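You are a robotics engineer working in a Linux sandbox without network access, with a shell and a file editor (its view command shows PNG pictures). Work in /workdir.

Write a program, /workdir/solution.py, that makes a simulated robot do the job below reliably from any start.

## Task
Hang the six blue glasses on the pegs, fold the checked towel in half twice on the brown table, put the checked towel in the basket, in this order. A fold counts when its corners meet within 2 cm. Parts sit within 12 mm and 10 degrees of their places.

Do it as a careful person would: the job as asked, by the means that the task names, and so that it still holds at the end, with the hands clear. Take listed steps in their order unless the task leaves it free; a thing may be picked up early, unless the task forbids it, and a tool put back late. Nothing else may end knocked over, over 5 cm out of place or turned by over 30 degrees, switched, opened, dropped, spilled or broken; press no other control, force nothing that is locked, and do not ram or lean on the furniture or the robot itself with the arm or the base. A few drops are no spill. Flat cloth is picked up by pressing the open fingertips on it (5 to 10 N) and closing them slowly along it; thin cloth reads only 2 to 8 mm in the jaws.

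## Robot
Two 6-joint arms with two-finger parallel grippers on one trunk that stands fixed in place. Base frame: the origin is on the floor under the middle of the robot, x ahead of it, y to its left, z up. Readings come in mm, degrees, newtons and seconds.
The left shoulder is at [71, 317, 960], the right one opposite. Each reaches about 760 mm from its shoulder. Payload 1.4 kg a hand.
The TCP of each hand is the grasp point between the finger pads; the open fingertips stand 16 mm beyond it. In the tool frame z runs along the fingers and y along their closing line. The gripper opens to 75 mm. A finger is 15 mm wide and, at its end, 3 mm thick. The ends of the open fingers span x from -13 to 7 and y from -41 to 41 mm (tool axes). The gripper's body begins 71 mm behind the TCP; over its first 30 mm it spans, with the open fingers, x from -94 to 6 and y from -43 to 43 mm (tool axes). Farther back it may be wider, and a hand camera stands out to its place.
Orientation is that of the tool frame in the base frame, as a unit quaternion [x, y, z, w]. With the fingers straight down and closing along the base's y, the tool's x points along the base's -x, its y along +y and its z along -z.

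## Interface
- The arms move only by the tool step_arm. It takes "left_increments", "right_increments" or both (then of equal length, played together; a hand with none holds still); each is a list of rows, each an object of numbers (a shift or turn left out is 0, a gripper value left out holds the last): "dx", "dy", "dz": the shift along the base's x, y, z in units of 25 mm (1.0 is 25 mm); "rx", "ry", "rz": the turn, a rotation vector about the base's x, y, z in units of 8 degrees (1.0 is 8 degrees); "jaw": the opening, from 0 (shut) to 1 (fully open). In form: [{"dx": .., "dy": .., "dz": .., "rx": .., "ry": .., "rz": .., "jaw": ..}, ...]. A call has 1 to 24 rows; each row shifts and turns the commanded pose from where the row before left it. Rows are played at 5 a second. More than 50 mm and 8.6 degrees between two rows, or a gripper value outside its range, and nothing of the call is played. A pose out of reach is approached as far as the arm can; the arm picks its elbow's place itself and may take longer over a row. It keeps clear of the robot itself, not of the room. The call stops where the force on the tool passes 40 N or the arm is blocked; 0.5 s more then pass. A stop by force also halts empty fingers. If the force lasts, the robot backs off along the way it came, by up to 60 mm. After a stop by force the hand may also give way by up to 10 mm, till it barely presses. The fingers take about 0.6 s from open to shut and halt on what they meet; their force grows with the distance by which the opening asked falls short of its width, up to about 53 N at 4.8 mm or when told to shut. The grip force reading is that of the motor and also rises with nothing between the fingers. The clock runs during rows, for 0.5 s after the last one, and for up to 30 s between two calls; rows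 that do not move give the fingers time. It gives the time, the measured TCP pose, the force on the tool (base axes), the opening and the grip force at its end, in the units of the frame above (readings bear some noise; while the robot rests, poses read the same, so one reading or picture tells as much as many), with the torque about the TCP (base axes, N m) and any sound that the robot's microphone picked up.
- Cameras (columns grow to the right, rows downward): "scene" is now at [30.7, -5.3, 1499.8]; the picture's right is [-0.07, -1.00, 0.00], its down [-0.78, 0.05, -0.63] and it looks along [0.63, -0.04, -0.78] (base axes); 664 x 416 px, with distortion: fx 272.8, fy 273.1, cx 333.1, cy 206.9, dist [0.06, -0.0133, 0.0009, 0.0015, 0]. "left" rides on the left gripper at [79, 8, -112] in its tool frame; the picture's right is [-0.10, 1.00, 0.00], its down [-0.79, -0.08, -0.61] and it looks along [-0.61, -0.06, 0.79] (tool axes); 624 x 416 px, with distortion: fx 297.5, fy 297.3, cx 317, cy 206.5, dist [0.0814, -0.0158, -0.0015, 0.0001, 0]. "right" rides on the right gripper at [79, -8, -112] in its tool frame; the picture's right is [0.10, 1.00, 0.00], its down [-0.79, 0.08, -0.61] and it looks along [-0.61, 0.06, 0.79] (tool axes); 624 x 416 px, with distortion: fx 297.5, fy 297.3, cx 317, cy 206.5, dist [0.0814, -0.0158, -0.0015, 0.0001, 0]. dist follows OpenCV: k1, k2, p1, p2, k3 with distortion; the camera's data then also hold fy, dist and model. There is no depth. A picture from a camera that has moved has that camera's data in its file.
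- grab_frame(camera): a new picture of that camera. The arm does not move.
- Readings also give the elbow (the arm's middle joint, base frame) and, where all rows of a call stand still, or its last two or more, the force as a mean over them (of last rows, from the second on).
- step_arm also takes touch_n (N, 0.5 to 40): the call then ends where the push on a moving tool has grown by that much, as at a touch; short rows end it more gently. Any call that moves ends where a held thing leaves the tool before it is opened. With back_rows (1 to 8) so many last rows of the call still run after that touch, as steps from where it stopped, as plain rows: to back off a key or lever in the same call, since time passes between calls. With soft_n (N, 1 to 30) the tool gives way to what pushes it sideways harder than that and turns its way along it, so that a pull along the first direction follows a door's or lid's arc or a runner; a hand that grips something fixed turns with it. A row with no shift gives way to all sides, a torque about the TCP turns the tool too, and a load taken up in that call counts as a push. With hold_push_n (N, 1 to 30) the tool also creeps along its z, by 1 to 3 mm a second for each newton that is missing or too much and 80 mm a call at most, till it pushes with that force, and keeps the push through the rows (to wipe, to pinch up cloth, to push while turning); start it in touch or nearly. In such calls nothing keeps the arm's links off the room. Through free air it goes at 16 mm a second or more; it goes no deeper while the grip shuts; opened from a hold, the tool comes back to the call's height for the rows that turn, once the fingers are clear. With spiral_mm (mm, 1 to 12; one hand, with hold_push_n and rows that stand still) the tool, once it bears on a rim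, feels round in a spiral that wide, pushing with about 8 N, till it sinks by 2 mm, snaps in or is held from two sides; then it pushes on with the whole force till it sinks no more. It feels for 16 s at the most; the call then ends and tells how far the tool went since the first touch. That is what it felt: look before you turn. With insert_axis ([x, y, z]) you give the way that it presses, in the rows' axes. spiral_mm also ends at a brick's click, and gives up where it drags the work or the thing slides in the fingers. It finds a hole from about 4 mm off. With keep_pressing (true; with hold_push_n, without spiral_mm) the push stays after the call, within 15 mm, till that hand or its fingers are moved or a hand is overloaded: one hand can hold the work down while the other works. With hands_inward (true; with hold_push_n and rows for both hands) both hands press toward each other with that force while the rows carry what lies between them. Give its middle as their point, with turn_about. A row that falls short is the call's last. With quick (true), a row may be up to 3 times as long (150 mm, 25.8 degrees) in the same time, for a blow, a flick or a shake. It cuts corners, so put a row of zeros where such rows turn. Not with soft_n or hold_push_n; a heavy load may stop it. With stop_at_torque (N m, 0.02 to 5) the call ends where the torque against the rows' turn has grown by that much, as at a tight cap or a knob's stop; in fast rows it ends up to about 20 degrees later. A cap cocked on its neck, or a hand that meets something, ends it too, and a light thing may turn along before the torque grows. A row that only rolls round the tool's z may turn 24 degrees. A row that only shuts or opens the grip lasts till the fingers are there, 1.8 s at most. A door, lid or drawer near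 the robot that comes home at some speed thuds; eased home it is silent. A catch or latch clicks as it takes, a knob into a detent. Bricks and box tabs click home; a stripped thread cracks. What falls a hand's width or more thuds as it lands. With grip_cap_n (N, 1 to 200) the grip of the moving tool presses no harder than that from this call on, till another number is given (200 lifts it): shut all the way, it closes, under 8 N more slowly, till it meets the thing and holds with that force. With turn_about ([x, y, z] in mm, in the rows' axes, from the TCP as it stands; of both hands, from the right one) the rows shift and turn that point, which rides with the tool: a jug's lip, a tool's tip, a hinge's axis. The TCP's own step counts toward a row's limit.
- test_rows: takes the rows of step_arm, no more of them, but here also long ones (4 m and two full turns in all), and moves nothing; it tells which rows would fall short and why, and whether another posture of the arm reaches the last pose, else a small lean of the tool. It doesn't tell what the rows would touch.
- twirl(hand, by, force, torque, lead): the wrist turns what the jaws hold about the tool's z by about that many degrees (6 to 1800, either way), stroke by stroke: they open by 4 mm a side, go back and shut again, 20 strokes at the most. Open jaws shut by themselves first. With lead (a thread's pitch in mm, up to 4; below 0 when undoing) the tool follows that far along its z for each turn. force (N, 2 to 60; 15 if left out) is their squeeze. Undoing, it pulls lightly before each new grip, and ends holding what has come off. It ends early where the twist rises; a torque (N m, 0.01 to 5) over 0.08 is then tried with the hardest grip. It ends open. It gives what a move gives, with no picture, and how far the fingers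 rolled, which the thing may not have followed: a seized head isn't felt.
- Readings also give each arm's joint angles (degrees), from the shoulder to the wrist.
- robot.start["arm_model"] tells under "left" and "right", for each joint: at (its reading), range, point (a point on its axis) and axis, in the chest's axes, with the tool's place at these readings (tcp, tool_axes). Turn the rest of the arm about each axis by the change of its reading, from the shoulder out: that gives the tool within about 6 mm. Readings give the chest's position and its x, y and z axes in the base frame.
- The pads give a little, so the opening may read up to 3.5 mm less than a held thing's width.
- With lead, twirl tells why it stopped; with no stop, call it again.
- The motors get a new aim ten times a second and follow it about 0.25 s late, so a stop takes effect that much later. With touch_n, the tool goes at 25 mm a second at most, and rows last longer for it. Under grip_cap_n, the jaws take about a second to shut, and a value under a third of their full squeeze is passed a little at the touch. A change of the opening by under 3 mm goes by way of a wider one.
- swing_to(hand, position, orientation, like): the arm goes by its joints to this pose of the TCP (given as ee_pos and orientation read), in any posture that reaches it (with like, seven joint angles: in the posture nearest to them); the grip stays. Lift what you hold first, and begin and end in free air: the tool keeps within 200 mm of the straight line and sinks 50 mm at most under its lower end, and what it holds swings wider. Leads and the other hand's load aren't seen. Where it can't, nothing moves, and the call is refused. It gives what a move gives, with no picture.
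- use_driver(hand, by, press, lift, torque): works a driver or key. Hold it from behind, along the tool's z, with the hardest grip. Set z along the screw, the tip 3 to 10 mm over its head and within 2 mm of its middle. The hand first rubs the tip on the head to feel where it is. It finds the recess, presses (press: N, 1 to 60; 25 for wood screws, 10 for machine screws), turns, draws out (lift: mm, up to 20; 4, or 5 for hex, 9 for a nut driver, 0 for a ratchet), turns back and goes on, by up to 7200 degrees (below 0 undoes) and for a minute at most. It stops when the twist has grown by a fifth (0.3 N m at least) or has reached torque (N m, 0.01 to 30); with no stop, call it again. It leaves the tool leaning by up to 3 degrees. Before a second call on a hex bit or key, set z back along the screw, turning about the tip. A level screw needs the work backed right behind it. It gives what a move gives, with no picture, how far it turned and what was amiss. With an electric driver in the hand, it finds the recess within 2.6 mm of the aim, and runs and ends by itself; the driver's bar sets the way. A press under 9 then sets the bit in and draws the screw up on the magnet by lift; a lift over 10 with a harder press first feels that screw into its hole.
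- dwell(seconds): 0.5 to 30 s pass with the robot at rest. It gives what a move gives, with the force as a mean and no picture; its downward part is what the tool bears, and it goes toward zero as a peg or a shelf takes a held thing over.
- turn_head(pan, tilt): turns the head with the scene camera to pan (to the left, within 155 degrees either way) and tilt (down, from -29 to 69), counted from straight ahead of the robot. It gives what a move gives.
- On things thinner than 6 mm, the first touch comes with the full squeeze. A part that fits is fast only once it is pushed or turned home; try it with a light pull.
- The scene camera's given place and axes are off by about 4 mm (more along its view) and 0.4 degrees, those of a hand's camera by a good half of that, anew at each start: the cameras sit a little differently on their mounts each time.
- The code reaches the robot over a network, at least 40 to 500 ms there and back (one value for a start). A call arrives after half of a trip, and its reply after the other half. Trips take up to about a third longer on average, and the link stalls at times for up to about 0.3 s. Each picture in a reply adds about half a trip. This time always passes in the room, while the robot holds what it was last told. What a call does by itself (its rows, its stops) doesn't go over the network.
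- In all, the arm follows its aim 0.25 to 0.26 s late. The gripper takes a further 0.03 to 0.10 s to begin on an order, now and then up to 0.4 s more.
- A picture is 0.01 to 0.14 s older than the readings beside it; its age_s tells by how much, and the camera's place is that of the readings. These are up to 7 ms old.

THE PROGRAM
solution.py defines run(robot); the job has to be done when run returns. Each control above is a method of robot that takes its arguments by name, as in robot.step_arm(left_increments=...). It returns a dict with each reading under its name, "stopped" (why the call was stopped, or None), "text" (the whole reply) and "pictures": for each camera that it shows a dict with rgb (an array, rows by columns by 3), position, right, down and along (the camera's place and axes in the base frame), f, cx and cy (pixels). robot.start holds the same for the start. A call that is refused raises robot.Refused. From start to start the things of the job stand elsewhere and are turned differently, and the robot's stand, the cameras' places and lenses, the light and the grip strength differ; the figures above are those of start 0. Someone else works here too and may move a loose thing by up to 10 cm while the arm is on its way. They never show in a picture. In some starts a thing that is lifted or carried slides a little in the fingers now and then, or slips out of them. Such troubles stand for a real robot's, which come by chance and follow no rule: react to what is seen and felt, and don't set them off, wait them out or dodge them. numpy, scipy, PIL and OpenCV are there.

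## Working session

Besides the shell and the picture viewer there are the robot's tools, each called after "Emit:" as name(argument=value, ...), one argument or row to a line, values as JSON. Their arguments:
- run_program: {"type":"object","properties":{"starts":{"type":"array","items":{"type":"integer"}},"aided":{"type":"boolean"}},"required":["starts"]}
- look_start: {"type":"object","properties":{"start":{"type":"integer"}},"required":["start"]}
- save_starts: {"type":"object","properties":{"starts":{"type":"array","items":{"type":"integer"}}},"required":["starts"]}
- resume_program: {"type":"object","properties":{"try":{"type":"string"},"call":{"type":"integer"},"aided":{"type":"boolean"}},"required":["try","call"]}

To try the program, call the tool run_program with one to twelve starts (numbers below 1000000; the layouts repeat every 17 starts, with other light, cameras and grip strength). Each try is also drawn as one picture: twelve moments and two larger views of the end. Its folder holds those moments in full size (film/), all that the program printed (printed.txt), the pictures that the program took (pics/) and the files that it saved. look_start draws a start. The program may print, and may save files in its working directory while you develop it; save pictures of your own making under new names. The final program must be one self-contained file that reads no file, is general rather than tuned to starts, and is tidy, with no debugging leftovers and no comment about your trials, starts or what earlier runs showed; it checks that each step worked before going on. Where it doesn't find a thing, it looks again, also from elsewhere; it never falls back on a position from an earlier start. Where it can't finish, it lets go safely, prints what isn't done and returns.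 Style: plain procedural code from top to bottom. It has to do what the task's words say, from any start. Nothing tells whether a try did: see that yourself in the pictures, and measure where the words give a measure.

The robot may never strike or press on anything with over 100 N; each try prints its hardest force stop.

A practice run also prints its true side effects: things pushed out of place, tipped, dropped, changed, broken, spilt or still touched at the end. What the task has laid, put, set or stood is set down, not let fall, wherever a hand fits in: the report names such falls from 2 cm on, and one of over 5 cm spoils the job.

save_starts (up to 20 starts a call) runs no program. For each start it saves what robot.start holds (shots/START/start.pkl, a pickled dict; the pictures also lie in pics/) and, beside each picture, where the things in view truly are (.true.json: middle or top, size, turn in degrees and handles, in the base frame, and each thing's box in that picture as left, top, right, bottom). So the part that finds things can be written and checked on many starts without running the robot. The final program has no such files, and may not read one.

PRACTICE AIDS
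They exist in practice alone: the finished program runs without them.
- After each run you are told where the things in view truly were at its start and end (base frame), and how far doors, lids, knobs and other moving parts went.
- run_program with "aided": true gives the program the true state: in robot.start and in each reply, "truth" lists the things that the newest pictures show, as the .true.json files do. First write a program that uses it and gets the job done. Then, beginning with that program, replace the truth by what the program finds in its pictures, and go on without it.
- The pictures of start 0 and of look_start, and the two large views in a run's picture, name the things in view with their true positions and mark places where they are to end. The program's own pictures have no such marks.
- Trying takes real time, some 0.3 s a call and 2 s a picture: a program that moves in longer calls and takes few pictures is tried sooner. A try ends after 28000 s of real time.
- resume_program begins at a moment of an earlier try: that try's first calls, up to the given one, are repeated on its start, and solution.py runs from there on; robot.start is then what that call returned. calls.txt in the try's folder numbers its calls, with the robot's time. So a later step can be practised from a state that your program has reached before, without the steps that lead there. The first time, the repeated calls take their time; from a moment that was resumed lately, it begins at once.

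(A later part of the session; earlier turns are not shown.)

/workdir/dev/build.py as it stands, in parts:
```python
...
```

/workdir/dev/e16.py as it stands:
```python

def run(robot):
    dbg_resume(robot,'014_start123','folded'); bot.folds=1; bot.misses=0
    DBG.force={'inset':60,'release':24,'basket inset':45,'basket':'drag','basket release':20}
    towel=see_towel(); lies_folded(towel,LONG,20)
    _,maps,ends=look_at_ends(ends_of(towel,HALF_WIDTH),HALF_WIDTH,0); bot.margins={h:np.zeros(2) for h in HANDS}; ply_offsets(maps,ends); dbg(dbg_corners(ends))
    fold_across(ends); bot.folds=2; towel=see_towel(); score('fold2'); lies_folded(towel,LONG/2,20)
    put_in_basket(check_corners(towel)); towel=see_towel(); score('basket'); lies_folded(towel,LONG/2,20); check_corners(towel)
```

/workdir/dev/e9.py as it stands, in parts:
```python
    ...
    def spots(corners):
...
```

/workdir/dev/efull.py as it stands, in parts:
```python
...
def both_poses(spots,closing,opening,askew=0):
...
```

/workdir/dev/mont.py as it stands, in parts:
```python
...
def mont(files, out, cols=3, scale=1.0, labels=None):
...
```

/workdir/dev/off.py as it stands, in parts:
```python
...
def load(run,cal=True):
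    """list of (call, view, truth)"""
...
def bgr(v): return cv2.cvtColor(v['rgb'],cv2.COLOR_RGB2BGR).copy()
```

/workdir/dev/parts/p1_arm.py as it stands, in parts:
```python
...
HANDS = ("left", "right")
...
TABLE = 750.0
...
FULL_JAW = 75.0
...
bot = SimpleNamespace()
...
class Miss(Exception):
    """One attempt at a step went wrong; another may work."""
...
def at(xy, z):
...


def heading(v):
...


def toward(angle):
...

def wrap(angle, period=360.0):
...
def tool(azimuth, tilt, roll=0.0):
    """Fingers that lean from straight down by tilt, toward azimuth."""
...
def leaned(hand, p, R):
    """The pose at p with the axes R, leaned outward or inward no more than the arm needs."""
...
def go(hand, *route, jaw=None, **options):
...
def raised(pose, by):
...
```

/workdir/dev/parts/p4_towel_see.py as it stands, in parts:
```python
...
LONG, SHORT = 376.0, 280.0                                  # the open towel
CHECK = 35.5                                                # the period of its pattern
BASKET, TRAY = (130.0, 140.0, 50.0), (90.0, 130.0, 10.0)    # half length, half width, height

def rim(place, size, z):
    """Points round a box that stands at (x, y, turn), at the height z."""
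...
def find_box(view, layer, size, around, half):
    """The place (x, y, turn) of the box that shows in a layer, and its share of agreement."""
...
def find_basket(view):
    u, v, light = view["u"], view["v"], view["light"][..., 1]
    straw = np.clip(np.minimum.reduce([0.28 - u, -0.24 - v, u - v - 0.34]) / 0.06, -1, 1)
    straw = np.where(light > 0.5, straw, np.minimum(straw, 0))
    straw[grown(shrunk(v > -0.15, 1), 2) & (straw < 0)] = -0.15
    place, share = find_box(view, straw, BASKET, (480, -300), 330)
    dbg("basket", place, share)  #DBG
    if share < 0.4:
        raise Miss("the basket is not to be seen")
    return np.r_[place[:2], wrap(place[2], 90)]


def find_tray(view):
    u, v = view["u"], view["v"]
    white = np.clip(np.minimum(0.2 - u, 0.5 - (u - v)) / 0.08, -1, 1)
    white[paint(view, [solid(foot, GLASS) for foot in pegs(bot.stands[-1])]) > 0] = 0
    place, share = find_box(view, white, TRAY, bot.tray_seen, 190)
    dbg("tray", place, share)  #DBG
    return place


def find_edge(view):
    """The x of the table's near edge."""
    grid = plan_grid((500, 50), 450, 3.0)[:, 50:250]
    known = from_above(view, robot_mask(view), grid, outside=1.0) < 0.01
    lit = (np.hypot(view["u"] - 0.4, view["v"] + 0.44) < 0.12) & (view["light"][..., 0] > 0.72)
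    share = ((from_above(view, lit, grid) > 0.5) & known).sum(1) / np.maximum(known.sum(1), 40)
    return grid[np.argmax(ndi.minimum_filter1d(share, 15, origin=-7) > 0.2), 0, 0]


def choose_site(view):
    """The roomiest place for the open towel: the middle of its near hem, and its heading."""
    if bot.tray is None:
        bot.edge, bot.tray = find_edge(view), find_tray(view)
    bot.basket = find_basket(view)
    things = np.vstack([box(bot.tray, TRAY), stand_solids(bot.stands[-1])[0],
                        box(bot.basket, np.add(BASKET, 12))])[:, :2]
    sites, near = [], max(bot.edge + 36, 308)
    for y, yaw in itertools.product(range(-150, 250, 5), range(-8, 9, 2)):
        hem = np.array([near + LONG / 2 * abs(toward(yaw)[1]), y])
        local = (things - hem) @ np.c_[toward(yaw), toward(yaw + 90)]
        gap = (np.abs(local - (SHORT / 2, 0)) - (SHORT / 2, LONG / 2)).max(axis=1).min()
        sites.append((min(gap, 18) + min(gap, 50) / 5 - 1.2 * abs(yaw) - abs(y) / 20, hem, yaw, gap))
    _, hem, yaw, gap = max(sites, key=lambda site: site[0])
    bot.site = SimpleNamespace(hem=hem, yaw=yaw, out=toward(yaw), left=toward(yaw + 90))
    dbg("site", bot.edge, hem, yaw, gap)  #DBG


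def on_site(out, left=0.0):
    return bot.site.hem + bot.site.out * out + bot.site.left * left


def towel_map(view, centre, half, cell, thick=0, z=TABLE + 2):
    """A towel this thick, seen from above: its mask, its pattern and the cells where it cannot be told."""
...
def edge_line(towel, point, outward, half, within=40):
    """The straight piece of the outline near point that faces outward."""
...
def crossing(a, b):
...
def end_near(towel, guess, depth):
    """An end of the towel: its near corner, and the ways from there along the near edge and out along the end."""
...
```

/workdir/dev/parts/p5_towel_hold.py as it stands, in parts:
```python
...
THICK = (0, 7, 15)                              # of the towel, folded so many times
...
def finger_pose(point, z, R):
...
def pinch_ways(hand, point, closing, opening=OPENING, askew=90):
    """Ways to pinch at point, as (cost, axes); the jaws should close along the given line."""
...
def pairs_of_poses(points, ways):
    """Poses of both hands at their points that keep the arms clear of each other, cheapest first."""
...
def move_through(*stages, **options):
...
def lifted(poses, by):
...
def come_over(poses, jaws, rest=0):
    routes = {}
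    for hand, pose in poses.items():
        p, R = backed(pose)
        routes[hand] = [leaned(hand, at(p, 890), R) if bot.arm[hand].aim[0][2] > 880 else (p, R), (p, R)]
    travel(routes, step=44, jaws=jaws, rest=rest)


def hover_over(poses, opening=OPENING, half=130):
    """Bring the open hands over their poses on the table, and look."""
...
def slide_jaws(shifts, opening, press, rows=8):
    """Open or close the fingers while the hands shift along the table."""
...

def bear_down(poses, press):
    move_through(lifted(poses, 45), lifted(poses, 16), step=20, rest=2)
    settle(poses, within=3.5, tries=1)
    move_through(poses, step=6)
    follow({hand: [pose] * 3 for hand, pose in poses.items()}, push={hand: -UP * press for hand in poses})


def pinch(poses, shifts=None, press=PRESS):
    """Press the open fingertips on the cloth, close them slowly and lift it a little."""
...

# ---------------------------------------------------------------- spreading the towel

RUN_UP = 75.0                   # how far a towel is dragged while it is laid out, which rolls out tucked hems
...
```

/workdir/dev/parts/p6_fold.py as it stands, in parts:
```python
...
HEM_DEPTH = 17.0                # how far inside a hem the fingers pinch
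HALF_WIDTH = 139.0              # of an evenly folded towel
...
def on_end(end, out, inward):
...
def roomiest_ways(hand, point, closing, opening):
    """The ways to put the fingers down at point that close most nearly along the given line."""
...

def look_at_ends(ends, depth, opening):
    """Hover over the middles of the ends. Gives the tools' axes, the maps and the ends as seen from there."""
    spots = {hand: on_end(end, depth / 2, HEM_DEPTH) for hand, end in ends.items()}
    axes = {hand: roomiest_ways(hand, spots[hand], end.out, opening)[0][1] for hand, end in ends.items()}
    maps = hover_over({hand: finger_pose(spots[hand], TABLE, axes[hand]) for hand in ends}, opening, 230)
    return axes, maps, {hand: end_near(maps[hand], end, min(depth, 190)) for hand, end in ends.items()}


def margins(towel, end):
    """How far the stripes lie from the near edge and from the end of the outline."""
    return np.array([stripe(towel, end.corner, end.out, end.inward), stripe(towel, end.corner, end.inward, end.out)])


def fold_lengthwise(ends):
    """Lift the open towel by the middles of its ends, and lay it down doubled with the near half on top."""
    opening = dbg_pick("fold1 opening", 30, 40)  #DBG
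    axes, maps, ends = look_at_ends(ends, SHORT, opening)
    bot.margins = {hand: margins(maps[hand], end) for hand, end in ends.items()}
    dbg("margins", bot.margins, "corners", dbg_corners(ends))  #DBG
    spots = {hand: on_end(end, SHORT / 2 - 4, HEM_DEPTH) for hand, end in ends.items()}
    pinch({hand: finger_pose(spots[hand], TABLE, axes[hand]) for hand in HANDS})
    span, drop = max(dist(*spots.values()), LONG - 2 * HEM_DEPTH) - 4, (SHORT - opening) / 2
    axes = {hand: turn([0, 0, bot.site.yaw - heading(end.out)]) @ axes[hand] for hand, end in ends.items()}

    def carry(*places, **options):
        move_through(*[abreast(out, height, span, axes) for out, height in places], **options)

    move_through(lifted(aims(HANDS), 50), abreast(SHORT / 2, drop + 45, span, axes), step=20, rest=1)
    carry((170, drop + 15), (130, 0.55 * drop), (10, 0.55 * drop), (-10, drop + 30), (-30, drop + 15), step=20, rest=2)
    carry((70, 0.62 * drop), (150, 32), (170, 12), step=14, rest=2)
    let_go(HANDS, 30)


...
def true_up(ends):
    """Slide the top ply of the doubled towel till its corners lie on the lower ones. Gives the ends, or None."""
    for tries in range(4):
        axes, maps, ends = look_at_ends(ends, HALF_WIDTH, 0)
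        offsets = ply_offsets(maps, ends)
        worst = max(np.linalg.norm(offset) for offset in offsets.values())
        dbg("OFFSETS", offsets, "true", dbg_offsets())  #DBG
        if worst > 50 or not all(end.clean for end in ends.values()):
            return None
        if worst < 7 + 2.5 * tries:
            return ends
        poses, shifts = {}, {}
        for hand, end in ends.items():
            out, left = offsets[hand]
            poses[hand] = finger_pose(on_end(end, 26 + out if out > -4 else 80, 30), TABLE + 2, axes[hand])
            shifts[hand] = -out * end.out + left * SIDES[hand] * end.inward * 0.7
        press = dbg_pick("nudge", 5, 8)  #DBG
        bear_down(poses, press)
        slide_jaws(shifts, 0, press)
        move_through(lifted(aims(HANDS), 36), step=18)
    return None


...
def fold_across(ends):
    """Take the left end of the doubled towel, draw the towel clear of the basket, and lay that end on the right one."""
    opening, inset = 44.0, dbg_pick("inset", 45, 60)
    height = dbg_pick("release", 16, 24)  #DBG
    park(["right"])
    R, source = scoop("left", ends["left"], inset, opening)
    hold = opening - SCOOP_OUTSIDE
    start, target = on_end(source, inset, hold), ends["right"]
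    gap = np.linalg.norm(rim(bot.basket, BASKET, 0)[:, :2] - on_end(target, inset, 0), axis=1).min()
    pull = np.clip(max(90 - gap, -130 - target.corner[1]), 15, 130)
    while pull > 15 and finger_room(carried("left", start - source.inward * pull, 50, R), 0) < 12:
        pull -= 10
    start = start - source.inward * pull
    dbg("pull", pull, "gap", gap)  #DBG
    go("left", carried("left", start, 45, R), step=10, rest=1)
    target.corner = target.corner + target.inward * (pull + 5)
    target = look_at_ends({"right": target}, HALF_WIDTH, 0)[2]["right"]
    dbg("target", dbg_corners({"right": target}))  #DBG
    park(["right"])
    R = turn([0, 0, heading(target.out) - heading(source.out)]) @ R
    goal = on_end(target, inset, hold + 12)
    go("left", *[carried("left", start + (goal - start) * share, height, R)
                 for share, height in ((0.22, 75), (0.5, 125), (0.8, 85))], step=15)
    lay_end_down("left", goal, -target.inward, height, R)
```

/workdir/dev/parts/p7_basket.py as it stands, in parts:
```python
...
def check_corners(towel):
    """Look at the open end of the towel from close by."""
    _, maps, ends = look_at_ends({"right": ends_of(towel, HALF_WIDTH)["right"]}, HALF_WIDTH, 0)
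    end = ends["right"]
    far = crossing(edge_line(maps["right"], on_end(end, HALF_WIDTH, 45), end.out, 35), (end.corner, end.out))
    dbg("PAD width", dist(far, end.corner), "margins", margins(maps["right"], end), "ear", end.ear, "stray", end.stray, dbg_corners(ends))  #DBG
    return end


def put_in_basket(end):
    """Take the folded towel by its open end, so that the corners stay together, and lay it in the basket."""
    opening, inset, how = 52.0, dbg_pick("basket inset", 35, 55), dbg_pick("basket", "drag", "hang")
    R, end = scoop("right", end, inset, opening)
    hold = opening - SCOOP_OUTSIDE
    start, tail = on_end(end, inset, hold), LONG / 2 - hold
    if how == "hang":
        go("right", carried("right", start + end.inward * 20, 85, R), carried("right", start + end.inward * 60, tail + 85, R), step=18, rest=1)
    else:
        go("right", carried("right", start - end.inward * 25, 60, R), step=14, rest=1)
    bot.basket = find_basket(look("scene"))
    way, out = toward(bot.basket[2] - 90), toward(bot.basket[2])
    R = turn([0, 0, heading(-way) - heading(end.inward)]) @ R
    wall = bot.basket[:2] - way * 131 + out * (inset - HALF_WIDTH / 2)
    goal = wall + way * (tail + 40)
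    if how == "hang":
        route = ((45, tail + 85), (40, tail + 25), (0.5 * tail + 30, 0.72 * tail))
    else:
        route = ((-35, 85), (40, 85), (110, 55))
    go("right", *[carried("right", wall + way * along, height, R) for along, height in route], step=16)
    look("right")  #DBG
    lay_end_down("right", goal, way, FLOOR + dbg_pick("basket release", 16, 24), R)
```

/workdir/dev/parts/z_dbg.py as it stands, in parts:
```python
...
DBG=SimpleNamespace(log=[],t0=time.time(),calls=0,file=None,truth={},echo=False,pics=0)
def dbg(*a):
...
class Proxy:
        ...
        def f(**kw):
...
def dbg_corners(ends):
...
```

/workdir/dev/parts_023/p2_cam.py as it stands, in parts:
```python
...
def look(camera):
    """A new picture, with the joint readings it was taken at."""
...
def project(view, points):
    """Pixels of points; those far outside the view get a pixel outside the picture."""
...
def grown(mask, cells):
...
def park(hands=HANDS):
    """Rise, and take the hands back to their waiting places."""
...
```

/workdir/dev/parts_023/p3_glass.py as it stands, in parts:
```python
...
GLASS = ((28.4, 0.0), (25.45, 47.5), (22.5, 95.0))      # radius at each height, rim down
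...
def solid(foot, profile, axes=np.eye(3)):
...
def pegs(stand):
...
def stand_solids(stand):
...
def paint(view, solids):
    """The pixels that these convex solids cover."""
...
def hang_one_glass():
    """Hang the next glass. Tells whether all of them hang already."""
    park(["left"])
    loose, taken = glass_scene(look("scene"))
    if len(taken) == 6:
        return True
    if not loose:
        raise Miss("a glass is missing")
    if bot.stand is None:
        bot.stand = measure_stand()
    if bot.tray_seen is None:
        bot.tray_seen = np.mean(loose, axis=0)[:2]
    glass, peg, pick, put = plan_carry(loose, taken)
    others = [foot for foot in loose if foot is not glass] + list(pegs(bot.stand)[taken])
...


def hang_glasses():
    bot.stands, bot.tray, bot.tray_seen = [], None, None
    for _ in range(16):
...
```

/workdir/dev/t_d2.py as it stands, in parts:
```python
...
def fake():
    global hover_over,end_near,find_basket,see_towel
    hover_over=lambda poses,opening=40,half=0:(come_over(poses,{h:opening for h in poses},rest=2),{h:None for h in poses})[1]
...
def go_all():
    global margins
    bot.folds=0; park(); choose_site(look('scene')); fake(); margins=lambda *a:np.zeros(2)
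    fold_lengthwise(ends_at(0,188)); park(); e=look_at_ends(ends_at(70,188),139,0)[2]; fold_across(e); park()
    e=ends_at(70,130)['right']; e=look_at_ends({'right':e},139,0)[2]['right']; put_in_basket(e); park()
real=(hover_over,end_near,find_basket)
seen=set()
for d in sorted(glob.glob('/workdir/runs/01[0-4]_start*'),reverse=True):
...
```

View /workdir/dev/m1.png

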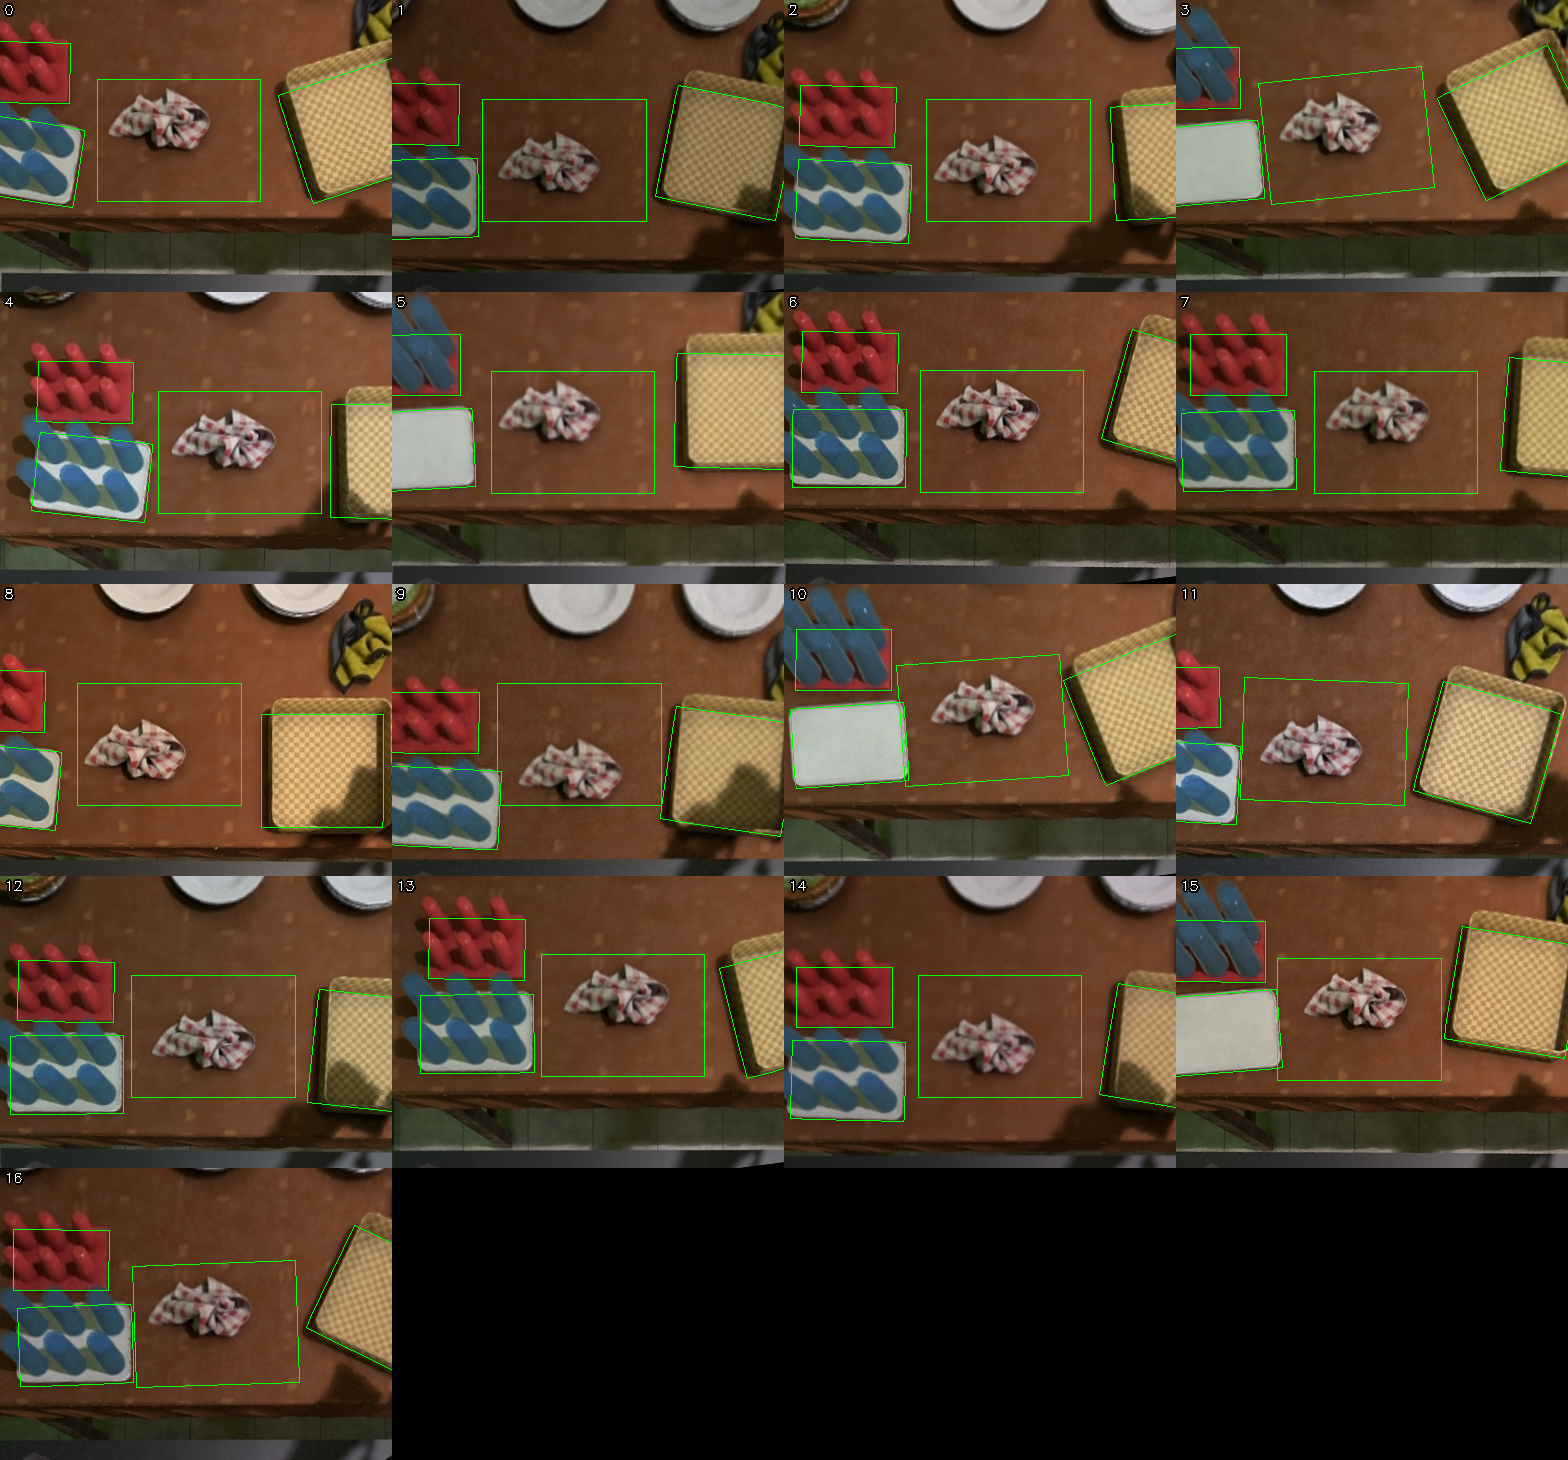

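```bash
cd /workdir/dev; python3 - <<'EOF'
p='parts/p4_towel_see.py'; s=open(p).read()
s=s.replace("BASKET, TRAY = (130.0, 140.0, 50.0)","BASKET, TRAY = (140.0, 130.0, 50.0)")
s=s.replace("    return np.r_[place[:2], wrap(place[2], 90)]\n","    return place\n")
s=s.replace("np.add(BASKET, 12)","np.add(BASKET, 0)")
open(p,'w').write(s)
EOF
python3 t_lay2.py; python3 - <<'EOF'
import sys; sys.path.insert(0,'/workdir/dev')
import os; os.chdir('/workdir/dev')
from off import *
import json
LAY=pickle.load(open('lay.pkl','rb'))
for L in sorted(LAY):
    a=LAY[L]; T=json.load(open(glob.glob(f'/workdir/shots/{L}/**/*scene*.true.json',recursive=True)[0]))
    T=T if isinstance(T,list) else T.get('things',T)
    b=[t for t in T if t['name']=='basket'][0]
    left=np.vstack([rim(a['tray'],TRAY,0),stand_solids(a['stands'][-1])[0]])[:,:2]; right=rim(a['basket'],BASKET,0)[:,:2]; out=[]
    for x0,d in ((0,280),(70,140),(30,140),(110,140)):
        best=[]
        for yaw in range(-12,13,2):
            o=a['site'].hem; f=lambda P:(lambda q:q[(q[:,0]>x0-10)&(q[:,0]<x0+d+10),1])((P-o)@np.c_[toward(yaw),toward(yaw+90)])
            l,r=f(left),f(right); best.append((round((l.min() if len(l) else 400)-(r.max() if len(r) else -400)-376),yaw))
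        out.append((best[6][0],max(best)))
    print(L,a['basket'],b['centre'][:2],b['yaw'],'slack',out)
EOF
```

```text
Traceback (most recent call last):
  File "<stdin>", line 7, in <module>
IndexError: list index out of range
```

```bash
cd /workdir/dev; ls ../shots/3 ; ls ../pics | head -4; cat > t_lay3.py <<'EOF'
from off import *
import json
LAY=pickle.load(open('lay.pkl','rb'))
for L in sorted(LAY):
    a=LAY[L]
    left=np.vstack([rim(a['tray'],TRAY,0),stand_solids(a['stands'][-1])[0]])[:,:2]; right=rim(a['basket'],BASKET,0)[:,:2]; out=[]
    for x0,d in ((0,280),(70,140),(30,140),(110,140)):
        best=[]
        for yaw in range(-12,13,2):
            o=a['site'].hem; f=lambda P:(lambda q:q[(q[:,0]>x0-10)&(q[:,0]<x0+d+10),1])((P-o)@np.c_[toward(yaw),toward(yaw+90)])
            l,r=f(left),f(right); best.append((round((l.min() if len(l) else 400)-(r.max() if len(r) else -400)-376),yaw))
        out.append((best[6][0],max(best)))
    print(L,a['basket'],a['site'].hem,a['site'].yaw,'slack',out)
EOF
python3 t_lay3.py
```

```text
pics
start.pkl
0 [ 519.9 -306.1   17.5] [353.  85.] 0 slack [(71, (81, 12)), (87, (91, -10)), (100, (112, -12)), (75, (81, 12))]
1 [ 464.4 -267.5  -11.5] [308.  95.] 0 slack [(38, (38, 2)), (45, (45, 4)), (39, (39, 0)), (52, (100, -12))]
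2 [ 448.7 -398.6    7.3] [308. -20.] 0 slack [(83, (95, 8)), (90, (96, 8)), (94, (96, 6)), (85, (115, -8))]
3 [ 534.  -282.9   24.7] [353.6  90. ] 2 slack [(28, (49, 12)), (50, (58, -12)), (65, (70, -12)), (37, (49, 12))]
4 [ 427.8 -406.7    1.7] [308. -60.] 0 slack [(47, (49, 2)), (48, (49, 2)), (50, (50, 0)), (47, (50, 2))]
5 [ 548.  -295.6    1.4] [353.  75.] 0 slack [(96, (103, 2)), (100, (104, 2)), (99, (103, 2)), (102, (105, 2))]
6 [ 566.  -398.9  -15.6] [356.  -5.] 0 slack [(81, (81, 0)), (81, (81, 0)), (81, (81, 0)), (81, (81, 0))]
7 [ 530.1 -402.9   -3.8] [353. -15.] 0 slack [(113, (113, 0)), (115, (115, 0)), (113, (113, 0)), (119, (119, 0))]
8 [ 382.2 -247.5   -0.2] [308. 120.] 0 slack [(101, (101, 0)), (101, (101, 0)), (101, (101, 0)), (101, (133, -6))]
9 [ 383.1 -276.6   -4.6] [308.  55.] 0 slack [(15, (17, -2)), (21, (71, -6)), (17, (19, -4)), (74, (84, -6))]
10 [ 527.2 -319.6   22.2] [363.1  25. ] 4 slack [(-15, (2, 12)), (0, (5, 6)), (13, (18, 6)), (-9, (2, 12))]
11 [ 429.9 -213.8  -15.5] [308. 150.] 0 slack [(29, (34, -4)), (40, (43, 8)), (29, (34, -4)), (51, (100, -10))]
12 [ 407.2 -363.6   -2.5] [308.  -5.] 0 slack [(70, (70, 0)), (73, (73, 0)), (71, (71, 0)), (75, (86, -12))]
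13 [ 515.2 -415.2   13.5] [356. -40.] 0 slack [(55, (64, 12)), (69, (69, 0)), (78, (78, 0)), (59, (64, 12))]
14 [ 415.  -385.5   -5.3] [308. -10.] 0 slack [(90, (93, -2)), (97, (98, -2)), (93, (95, -2)), (100, (132, -6))]
15 [ 549.6 -275.3   -9.6] [353.6  65. ] 2 slack [(5, (8, 4)), (9, (9, 0)), (5, (8, 4)), (16, (19, 6))]
16 [ 506.5 -385.1  -25.5] [317.6 -10. ] 2 slack [(25, (29, 2)), (28, (29, 2)), (26, (29, 2)), (29, (35, 12))]
```

```bash
cd /workdir/dev; cat > t_bas.py <<'EOF'
from off import *
DBG.echo=False
ims=[];labs=[]
for run in sorted(glob.glob('/workdir/runs/011_start*'))+['/workdir/runs/014_start123']:
    run=os.path.basename(run); V=[v for v in load(run) if v['name']=='scene' and 'basket' in v['truth']]
    if not V: continue
    v=V[-1]; b=v['truth']['basket']; p=find_basket(v); print(run,p,p[:2]-b['centre'][:2],wrap(p[2]-b['yaw'],90))
    im=cv2.resize(bgr(v),None,fx=3,fy=3,interpolation=cv2.INTER_CUBIC)
    for pl,col in((p,(0,255,0)),([*b['centre'][:2],b['yaw']+90],(255,0,0))):
        for z in(750,800): cv2.polylines(im,[cv2.convexHull((project(v,rim(pl,BASKET,z))*3+1).astype(np.int32))],True,col)
    c=(project(v,at(p,775))*3).astype(int); ims.append(im[c[1]-190:c[1]+190,c[0]-250:c[0]+250].copy()); labs.append(run)
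mont(ims[:6],'m1.png',3,1,labs)
EOF
python3 t_bas.py
```

```text
011_start68 [ 523.  -304.    17.5] [ 3. -1.] -0.46570815023017076
011_start69 [ 464.6 -268.9  -11.6] [ 6.6 -1.9] -0.5800739022535026
011_start70 [ 450.9 -393.5    7.9] [-5.1  5.5] 0.915831789439892
011_start72 [ 430.2 -412.4    0.9] [-9.8 -3.4] -0.12894962366226537
011_start74 [ 565.7 -396.7  -15.3] [ 8.7 -5.7] -0.310470164757902
011_start75 [ 529.7 -399.1   -3.4] [4.7 0.9] 0.5557493277792389
011_start77 [ 385.6 -272.8   -5.2] [5.6 2.2] -0.2210795266670118
011_start78 [ 527.8 -320.    22.2] [-1.2  6. ] 0.16231690584814373
011_start79 [ 432.4 -212.4  -15.3] [ 8.4 -1.4] -0.3169930860971988
011_start81 [ 514.  -411.1   13. ] [2.  1.9] -0.0046420677915364195
011_start82 [ 417.1 -380.4   -5.1] [-4.9  6.6] 0.8706812879980816
011_start84 [ 503.5 -382.2  -25.2] [11.5  2.8] -0.16925938331647217
014_start123 [ 428.  -406.7    1.7] [-13.    2.3] 0.7331156309741402
```

View /workdir/dev/m1.png

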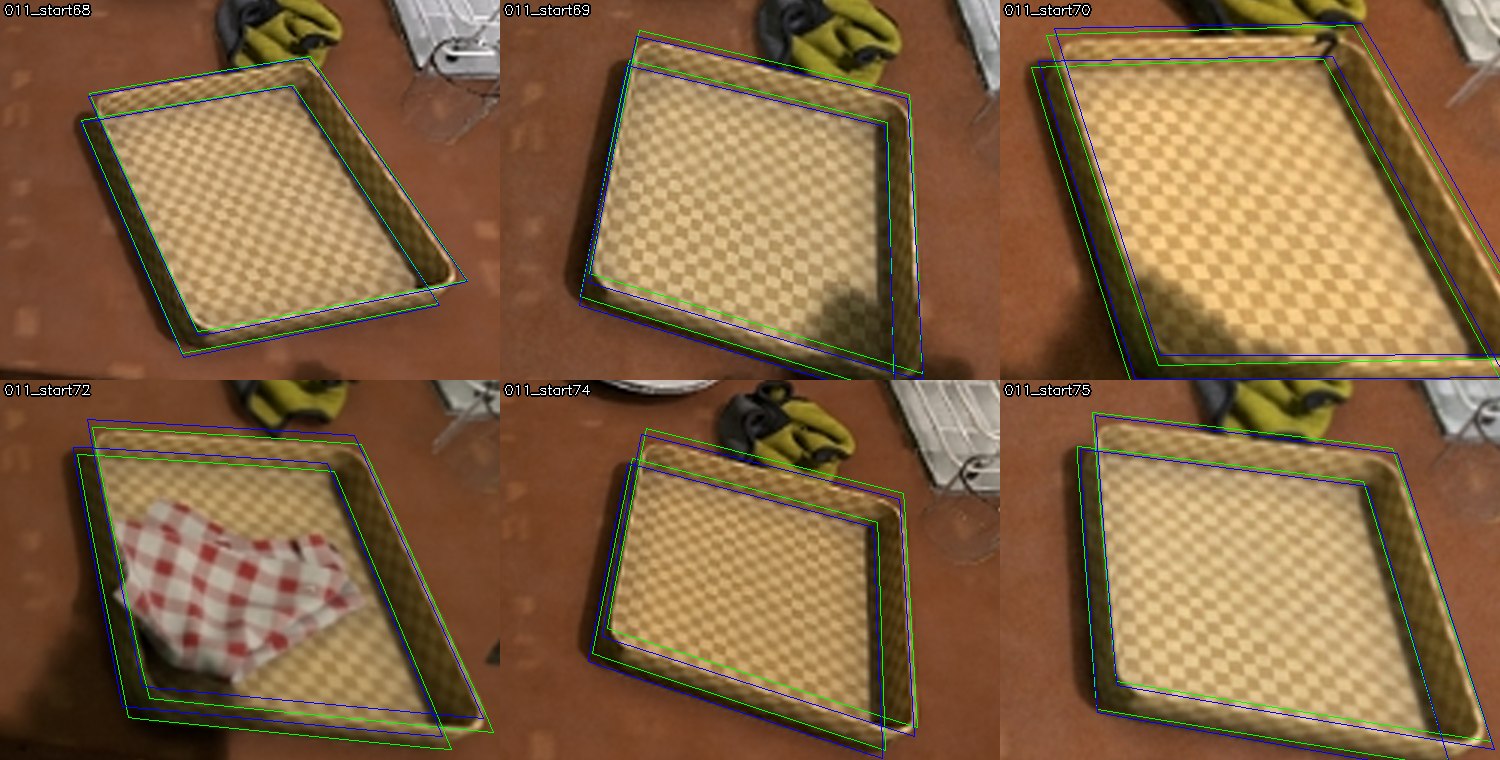

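```bash
cd /workdir/dev; python3 - <<'EOF'
p='parts/p4_towel_see.py'; s=open(p).read()
old=s[s.index("def find_tray(view):"):s.index("def find_edge(")]
new='''def find_tray(view):
    u, v = view["u"], view["v"]
    white = np.clip(np.minimum(0.2 - u, 0.5 - (u - v)) / 0.08, -1, 1)
    white[grown((u > 0.2) & (u + v > 0.2), 4)] = -0.15
    white[paint(view, [solid(foot, GLASS) for foot in pegs(bot.stands[-1])]) > 0] = 0
    place, share = find_box(view, white, TRAY, bot.tray[:2], 190)
    dbg("tray", place, share)  #DBG
    return place if share > 0.5 else bot.tray


'''
s=s.replace(old,new)
old=s[s.index("def choose_site(view):"):s.index("def on_site(")]
new='''def choose_site(view):
    """The roomiest place for the open towel: the middle of its near hem, its heading and the gaps beside it."""
    bot.tray, bot.basket = find_tray(view), find_basket(view)
    beside = np.vstack([rim(bot.tray, TRAY, 0), stand_solids(bot.stands[-1])[0]]), rim(bot.basket, BASKET, 0)
    sites, near = [], max(bot.edge + 36, 308)
    for y, yaw in itertools.product(range(-150, 250, 4), range(-8, 9, 2)):
        hem, axes = np.array([near + LONG / 2 * abs(toward(yaw)[1]), y]), np.c_[toward(yaw), toward(yaw + 90)]
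        gaps = [(np.abs((points[:, :2] - hem) @ axes - (SHORT / 2, 0)) - (SHORT / 2, LONG / 2)).max(axis=1).min()
                for points in beside]
        gap = min(gaps[0] - 6, gaps[1])
        sites.append((min(gap, 18) + min(gap, 50) / 5 - 1.2 * abs(yaw) - abs(y) / 20, hem, yaw, gaps))
    _, hem, yaw, gaps = max(sites, key=lambda site: site[0])
    bot.site = SimpleNamespace(hem=hem, yaw=yaw, out=toward(yaw), left=toward(yaw + 90), gaps=gaps)
    dbg("site", bot.edge, hem, yaw, np.array(gaps))  #DBG


'''
s=s.replace(old,new); open(p,'w').write(s)

p='parts/p3_glass.py'; s=open(p).read()
s=s.replace('''    if bot.tray_seen is None:
        bot.tray_seen = np.mean(loose, axis=0)[:2]
''','''    if bot.tray is None:
        bot.tray = np.r_[np.mean(loose, axis=0)[:2], 0]
''').replace("bot.stands, bot.tray, bot.tray_seen = [], None, None","bot.stands, bot.tray = [], None")
open(p,'w').write(s)

p='parts/p5_towel_hold.py'; s=open(p).read()
s=s.replace('''# ---------------------------------------------------------------- spreading the towel
''','''def make_room():
    """Where the towel would not fit between tray and basket, ease the empty tray aside by a finger's width or two."""
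    view = look("scene")
    bot.edge = find_edge(view)
    choose_site(view)
    by, aside = min(50 - sum(bot.site.gaps), 28), toward(wrap(bot.tray[2], 180) + 90)
    start = bot.tray[:2] - aside * (TRAY[1] + 28)
    ways = pinch_ways("left", start, toward(bot.tray[2]), 70, 0)
    if by > 12 and ways:
        pose = finger_pose(start, TABLE + 3, ways[0][1])
        dbg("PUSH TRAY", by, heading(pose[1][:, 1]) - 90)  #DBG
        come_over({"left": pose}, {"left": 70})
        go("left", raised(pose, 20), step=20, rest=1)
        go("left", pose, (pose[0] + at(aside, 0) * (by + 20), pose[1]), step=6, rest=1)
        go("left", pose, raised(pose, 40), step=15)


# ---------------------------------------------------------------- spreading the towel
''')
open(p,'w').write(s)

p='parts/p6_fold.py'; s=open(p).read()
old=s[s.index("def look_at_ends("):s.index("def margins(")]
new='''def look_at_ends(ends, depth, opening):
    """Bring the cameras straight over the ends of the towel. Gives their maps, and the ends as they see them."""
    poses = {hand: leaned(hand, at(on_end(end, depth / 2, 52), TABLE + 100), tool(heading(end.inward), -10))
             for hand, end in ends.items()}
    high = any(bot.arm[hand].aim[0][2] > 880 for hand in ends)
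    move_through(*[lifted(poses, 40)] * high, poses, step=44, rest=2, jaws={hand: opening for hand in ends})
    maps = {hand: towel_map(look(hand), end.corner, 300, 1.0, THICK[bot.folds]) for hand, end in ends.items()}
    return maps, {hand: end_near(maps[hand], end, min(depth, 190)) for hand, end in ends.items()}


def poses_on(ends, spots, opening):
    """Poses of the hands at their spots, with the fingers in line with the ends and the cameras outside."""
    poses = {}
    for hand, end in ends.items():
        ways = roomiest_ways(hand, spots[hand], end.out, opening)
        R = min(ways, key=lambda way: way[0] + way[1][:2, 0] @ end.inward)[1]
        poses[hand] = finger_pose(spots[hand], TABLE, R)
    return poses


'''
s=s.replace(old,new)
s=s.replace('''    axes, maps, ends = look_at_ends(ends, SHORT, opening)''','''    maps, ends = look_at_ends(ends, SHORT, opening)''')
s=s.replace('''    pinch({hand: finger_pose(spots[hand], TABLE, axes[hand]) for hand in HANDS})
''','''    poses = poses_on(ends, spots, opening)
    pinch(poses)
''')
s=s.replace("@ axes[hand] for hand, end in ends.items()}\n\n    def carry","@ poses[hand][1] for hand, end in ends.items()}\n\n    def carry")
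s=s.replace("        axes, maps, ends = look_at_ends(ends, HALF_WIDTH, 0)","        maps, ends = look_at_ends(ends, HALF_WIDTH, 0)")
s=s.replace("        poses, shifts = {}, {}\n","        spots, shifts = {}, {}\n")
s=s.replace("poses[hand] = finger_pose(on_end(end, 26 + out if out > -4 else 80, 30), TABLE + 2, axes[hand])","spots[hand] = on_end(end, 26 + out if out > -4 else 80, 30)")
s=s.replace("        bear_down(poses, press)\n        slide_jaws(shifts, 0, press)","        bear_down(lifted(poses_on(ends, spots, 0), 1), press)\n        slide_jaws(shifts, 0, press)")
s=s.replace('HALF_WIDTH, 0)[2]["right"]','HALF_WIDTH, 0)[1]["right"]')
open(p,'w').write(s)
p='parts/p7_basket.py'; s=open(p).read()
s=s.replace("_, maps, ends = look_at_ends","maps, ends = look_at_ends").replace("way * 131","way * 126").replace("(tail + 40)","(tail + 22)").replace('16, 24), R)','16, 24), R, 42)')
s=s.replace("((45, tail + 85), (40, tail + 25), (0.5 * tail + 30, 0.72 * tail))","((40, tail + 85), (35, tail + 25), (0.5 * tail + 20, 0.72 * tail))")
open(p,'w').write(s)
for p in ('e16.py','t_d2.py'):
    s=open(p).read().replace("_,maps,ends","maps,ends").replace(",139,0)[2]",",139,0)[1]")
    if p=='t_d2.py':
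        s=s.replace("global hover_over,end_near,find_basket,see_towel","global hover_over,end_near,find_basket,towel_map\n    towel_map=lambda *a:None").replace("choose_site(look('scene')); fake()","make_room(); park(); fake()").replace("'site')","'site','PUSH TRAY')")
    open(p,'w').write(s)
EOF
time python3 t_d2.py 2>&1 | cut -c1-150 | grep -v scoop
```

```text
== layout 16 014_start135
   site 275.0 [311.  -6.] 0 [16.8 13.5]
   PUSH TRAY 19.7 -89.2
CLEARANCE -33.46252560132879 [array([451., 130., 850.]), array([ 451., -142.,  850.])]
CLEARANCE -33.500518588614554 [array([450.5, 130. , 850. ]), array([ 450.5, -142. ,  850. ])]
   pull 73.1 gap 16.9
cpu 1.2 robot 140
== layout 14 014_start133
   site 209.0 [308. -10.] 0 [46.9 45.2]
CLEARANCE -33.555151410689604 [array([448., 126., 850.]), array([ 448., -146.,  850.])]
CLEARANCE -33.59344041009035 [array([447.5, 126. , 850. ]), array([ 447.5, -146. ,  850. ])]
   pull 68.0 gap 57.6
   SHORT right [447.5 -73.  890. ] 16.2 [ 38.3  59.5  35.5  87.3  98.1 -50.7]
cpu 1.2 robot 128
== layout 13 014_start132
   site 320.0 [356. -42.] 0 [31.9 26.1]
CLEARANCE -11.88610135061191 [array([496.,  94., 850.]), array([ 496., -178.,  850.])]
CLEARANCE -11.905015524744101 [array([495.5,  94. , 850. ]), array([ 495.5, -178. ,  850. ])]
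   pull 100.0 gap 56.9
cpu 1.2 robot 125
== layout 12 014_start131
   site 218.0 [308.  -6.] 0 [37.  34.3]
CLEARANCE -33.66269124552986 [array([448., 130., 850.]), array([ 448., -142.,  850.])]
CLEARANCE -33.700967883760185 [array([447.5, 130. , 850. ]), array([ 447.5, -142. ,  850. ])]
   pull 64.0 gap 40.6
   SHORT right [447.5 -73.  890. ] 19.8 [ 38.3  59.6  35.5  86.5  98.2 -50.5]
cpu 1.2 robot 128
== layout 11 014_start130
   site 221.0 [314.6 150. ] -2 [19.9 12.5]
   PUSH TRAY 17.6 85.7
   pull 56.0 gap 34.0
cpu 1.2 robot 134
== layout 7 014_start126
   site 317.0 [353. -14.] 0 [55.9 61.9]
CLEARANCE -23.349244210245033 [array([493., 122., 850.]), array([ 493., -150.,  850.])]
CLEARANCE -23.37678868525721 [array([492.5, 122. , 850. ]), array([ 492.5, -150. ,  850. ])]
   pull 72.0 gap 66.5
   SHORT right [492.5 -92.  890. ] 7.5 [ 34.   58.8  35.5  85.6  99.  -56.4]
cpu 1.2 robot 123
== layout 6 014_start125
   site 320.0 [356. -10.] 0 [45.1 38.1]
   SHORT right [ 496. -146.  890.] 17.3 [ 28.2  59.7  35.5  85.7  99.2 -60.7]
CLEARANCE -23.387879769757717 [array([496., 126., 850.]), array([ 496., -146.,  850.])]
   SHORT right [ 495.5 -146.   890. ] 17.6 [ 28.2  59.7  35.5  85.7  99.2 -60.6]
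CLEARANCE -23.415414710622443 [array([495.5, 126. , 850. ]), array([ 495.5, -146. ,  850. ])]
   pull 68.0 gap 38.5
cpu 1.2 robot 129
== layout 4 014_start123
   site 257.0 [308. -62.] 0 [26.  22.7]
   SHORT left [448.  74. 890.] 12.2 [ 38.2  59.4  35.5  88.2  98.1 -51. ]
CLEARANCE -32.74438312332829 [array([448.,  74., 850.]), array([ 448., -198.,  850.])]
   SHORT left [447.5  74.  890. ] 12.5 [ 38.3  59.4  35.5  88.2  98.1 -50.9]
CLEARANCE -32.781236900893916 [array([447.5,  74. , 850. ]), array([ 447.5, -198. ,  850. ])]
   pull 120.0 gap 26.4
cpu 1.2 robot 126
== layout 2 014_start121
   site 215.0 [308. -22.] 0 [44.3 41.8]
CLEARANCE -33.40336354230101 [array([448., 114., 850.]), array([ 448., -158.,  850.])]
CLEARANCE -33.4414066856217 [array([447.5, 114. , 850. ]), array([ 447.5, -158. ,  850. ])]
   pull 80.0 gap 58.4
cpu 1.2 robot 124
== layout 1 014_start120
   site 221.0 [308.  94.] 0 [23.9 18.2]
   SHORT right [448. -42. 890.] 8.3 [ 41.3  59.   35.5  84.7  98.4 -48.2]
CLEARANCE -21.272340187187865 [array([448., 230., 850.]), array([448., -42., 850.])]
   SHORT right [447.5 -42.  890. ] 8.6 [ 41.3  59.   35.5  84.7  98.4 -48.1]
CLEARANCE -21.300292259552947 [array([447.5, 230. , 850. ]), array([447.5, -42. , 850. ])]
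   pull 55.0 gap 35.0
cpu 1.1 robot 122
== layout 0 014_start119
   site 317.0 [353.  82.] 0 [40.2 34.1]
CLEARANCE 2.900129029686596 [array([493., 218., 850.]), array([493., -54., 850.])]
CLEARANCE 2.891021198064408 [array([492.5, 218. , 850. ]), array([492.5, -54. , 850. ])]
   pull 15.0 gap 76.5
cpu 1.2 robot 123
== layout 9 013_start111
   site 188.0 [314.6  54. ] -2 [11.9  6.2]
   PUSH TRAY 28 -93.2
   SHORT right [449.7 -86.8 890. ] 7.0 [ 36.8  54.   45.4  84.6  98.  -51.3]
CLEARANCE -32.36829957192853 [array([459.2, 185. , 850. ]), array([449.7, -86.8, 850. ])]
CLEARANCE -32.36829957192853 [array([459.2, 185. , 850. ]), array([449.7, -86.8, 850. ])]
   SHORT right [449.2 -86.8 890. ] 6.8 [ 36.9  53.9  45.5  84.6  98.  -51.3]
CLEARANCE -32.403193058996806 [array([458.7, 185. , 850. ]), array([449.2, -86.8, 850. ])]
CLEARANCE -32.403193058996806 [array([458.7, 185. , 850. ]), array([449.2, -86.8, 850. ])]
   pull 67.7 gap 12.3
   SHORT right [451.8 -14.1 890. ] 16.2 [ 43.3  58.1  35.5  84.6  98.1 -45.4]
cpu 1.3 robot 138
== layout 8 013_start110
   site 212.0 [308. 118.] 0 [55.2 46.8]
CLEARANCE -7.151738587142745 [array([448., 254., 850.]), array([448., -18., 850.])]
CLEARANCE -7.167011670322282 [array([447.5, 254. , 850. ]), array([447.5, -18. , 850. ])]
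   pull 42.7 gap 47.3
cpu 1.2 robot 120
== layout 10 011_start78
EXC TypeError("'NoneType' object is not subscriptable")
== layout 15 010_start66
EXC TypeError("'NoneType' object is not subscriptable")
== layout 5 010_start56
EXC TypeError("'NoneType' object is not subscriptable")
== layout 3 010_start54
EXC TypeError("'NoneType' object is not subscriptable")
real	0m24.202s
user	0m23.803s
sys	0m0.520s
```

```bash
cd /workdir/dev; python3 - <<'EOF'
p='parts/p6_fold.py'; s=open(p).read()
old=s[s.index("def look_at_ends("):s.index("def margins(")]
new='''def both_poses(spots, closing, opening):
    ways = {hand: roomiest_ways(hand, spots[hand], closing, opening) for hand in HANDS}
    poses = next(pairs_of_poses(spots, ways), None)
    if not poses:
        raise Miss("there is no room for both hands")
    return poses


def look_at_ends(ends, depth=HALF_WIDTH):
    """Bring the cameras straight over the ends of the towel. Gives their maps, and the ends as they see them."""
    move_through({hand: leaned(hand, at(on_end(end, 42, 8), TABLE + 155), tool(heading(end.out), 0))
                  for hand, end in ends.items()}, step=44, rest=2, jaws={hand: FULL_JAW for hand in ends})
    maps = {hand: towel_map(look(hand), end.corner, 280, 1.0, THICK[bot.folds]) for hand, end in ends.items()}
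    return maps, {hand: end_near(maps[hand], end, depth) for hand, end in ends.items()}


'''
s=s.replace(old,new)
old=s[s.index("    maps, ends = look_at_ends(ends, SHORT, opening)"):s.index("    span, drop =")]
new='''    maps, ends = look_at_ends(ends, 195)
    bot.margins = {hand: margins(maps[hand], end) for hand, end in ends.items()}
    dbg("margins", bot.margins, "corners", dbg_corners(ends))  #DBG
    spots = {hand: on_end(end, SHORT / 2 - 4, HEM_DEPTH) for hand, end in ends.items()}
    poses = both_poses(spots, ends["left"].out + ends["right"].out, opening)
    for hand, towel in hover_over(poses, opening, 230).items():
        end = ends[hand]
        corner = crossing(edge_line(towel, on_end(end, 0, 70), -end.out, 55), (end.corner, end.out))
        dbg("again", hand, corner - end.corner)  #DBG
        poses[hand] = finger_pose(spots[hand] + corner - end.corner, TABLE, poses[hand][1])
    pinch(poses)
'''
s=s.replace(old,new)
s=s.replace("look_at_ends(ends, HALF_WIDTH, 0)","look_at_ends(ends)").replace('{"right": target}, HALF_WIDTH, 0)','{"right": target})')
s=s.replace("        bear_down(lifted(poses_on(ends, spots, 0), 1), press)\n","        poses = both_poses(spots, ends[\"left\"].inward, 0)\n        come_over(poses, {hand: 0 for hand in HANDS})\n        bear_down(poses, press)\n")
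open(p,'w').write(s)
p='parts/p7_basket.py'; s=open(p).read()
s=s.replace('["right"]}, HALF_WIDTH, 0)','["right"]})')
open(p,'w').write(s)
p='parts/p5_towel_hold.py'; s=open(p).read()
s=s.replace("if bot.arm[hand].aim[0][2] > 880 else","if bot.arm[hand].aim[0][2] > 920 else")
open(p,'w').write(s)
s=open('e16.py').read().replace(",HALF_WIDTH),HALF_WIDTH,0)",",HALF_WIDTH))"); open('e16.py','w').write(s)
s=open('t_d2.py').read().replace(",139,0)[1]",")[1]").replace("find_basket,towel_map\n","find_basket,towel_map,edge_line\n    edge_line=lambda t,p,o,*a:(p,np.array([o[1],-o[0]]),0)\n").replace("real=(hover_over,end_near,find_basket)","real=(hover_over,end_near,find_basket)").replace("    bot.folds=0; park();","    bot.folds=0; bot.tray=LAY[L]['tray']; park();").replace("seen=set()","seen=set(); LAY=pickle.load(open('lay.pkl','rb'))")
open('t_d2.py','w').write(s)
EOF
time python3 t_d2.py 2>&1 | cut -c1-150 | grep -v scoop
```

```text
== layout 16 014_start135
   site 275.0 [311.  -6.] 0 [16.8 13.5]
   PUSH TRAY 19.7 -89.2
   pull 73.1 gap 16.9
cpu 1.2 robot 124
== layout 14 014_start133
   site 209.0 [308. -10.] 0 [46.9 45.2]
   pull 68.0 gap 57.6
cpu 1.1 robot 114
== layout 13 014_start132
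   site 320.0 [356. -42.] 0 [31.9 26.1]
   pull 100.0 gap 56.9
cpu 1.1 robot 110
== layout 12 014_start131
   site 218.0 [308.  -6.] 0 [37.  34.3]
   pull 64.0 gap 40.6
cpu 1.1 robot 113
== layout 11 014_start130
   site 221.0 [314.6 150. ] -2 [19.9 12.5]
   PUSH TRAY 17.6 85.7
   pull 56.0 gap 34.0
cpu 1.1 robot 123
== layout 7 014_start126
   site 317.0 [353. -14.] 0 [55.9 61.9]
   pull 72.0 gap 66.5
cpu 1.1 robot 109
== layout 6 014_start125
   site 320.0 [356. -10.] 0 [45.1 38.1]
   pull 68.0 gap 38.5
cpu 1.2 robot 115
== layout 4 014_start123
   site 257.0 [308. -62.] 0 [26.  22.7]
   pull 120.0 gap 26.4
cpu 1.1 robot 112
== layout 2 014_start121
   site 215.0 [308. -22.] 0 [44.3 41.8]
   pull 80.0 gap 58.4
cpu 1.1 robot 110
== layout 1 014_start120
   site 221.0 [308.  94.] 0 [23.9 18.2]
   pull 55.0 gap 35.0
cpu 1.1 robot 112
== layout 0 014_start119
   site 317.0 [353.  82.] 0 [40.2 34.1]
   pull 15.0 gap 76.5
cpu 1.1 robot 110
== layout 9 013_start111
   site 188.0 [314.6  54. ] -2 [11.9  6.2]
   PUSH TRAY 28 -93.2
   pull 67.7 gap 12.3
cpu 1.2 robot 123
== layout 8 013_start110
   site 212.0 [308. 118.] 0 [55.2 46.8]
   pull 42.7 gap 47.3
cpu 1.1 robot 111
== layout 10 011_start78
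   site 314.0 [363.1  22. ] 4 [ 3.3 -3.7]
   PUSH TRAY 28 -85.9
   pull 56.7 gap 33.3
cpu 1.2 robot 125
== layout 15 010_start66
   site 311.0 [353.6  62. ] 2 [6.6 0.1]
   PUSH TRAY 28 -85.6
   pull 81.3 gap 8.7
cpu 1.1 robot 126
== layout 5 010_start56
   site 317.0 [353.  70.] 0 [51.3 45.8]
   pull 40.6 gap 49.4
cpu 1.1 robot 113
== layout 3 010_start54
   site 311.0 [360.1  86. ] 4 [24.6 20.2]
   pull 29.3 gap 60.7
cpu 1.1 robot 110
real	0m29.028s
user	0m28.473s
sys	0m0.718s
```

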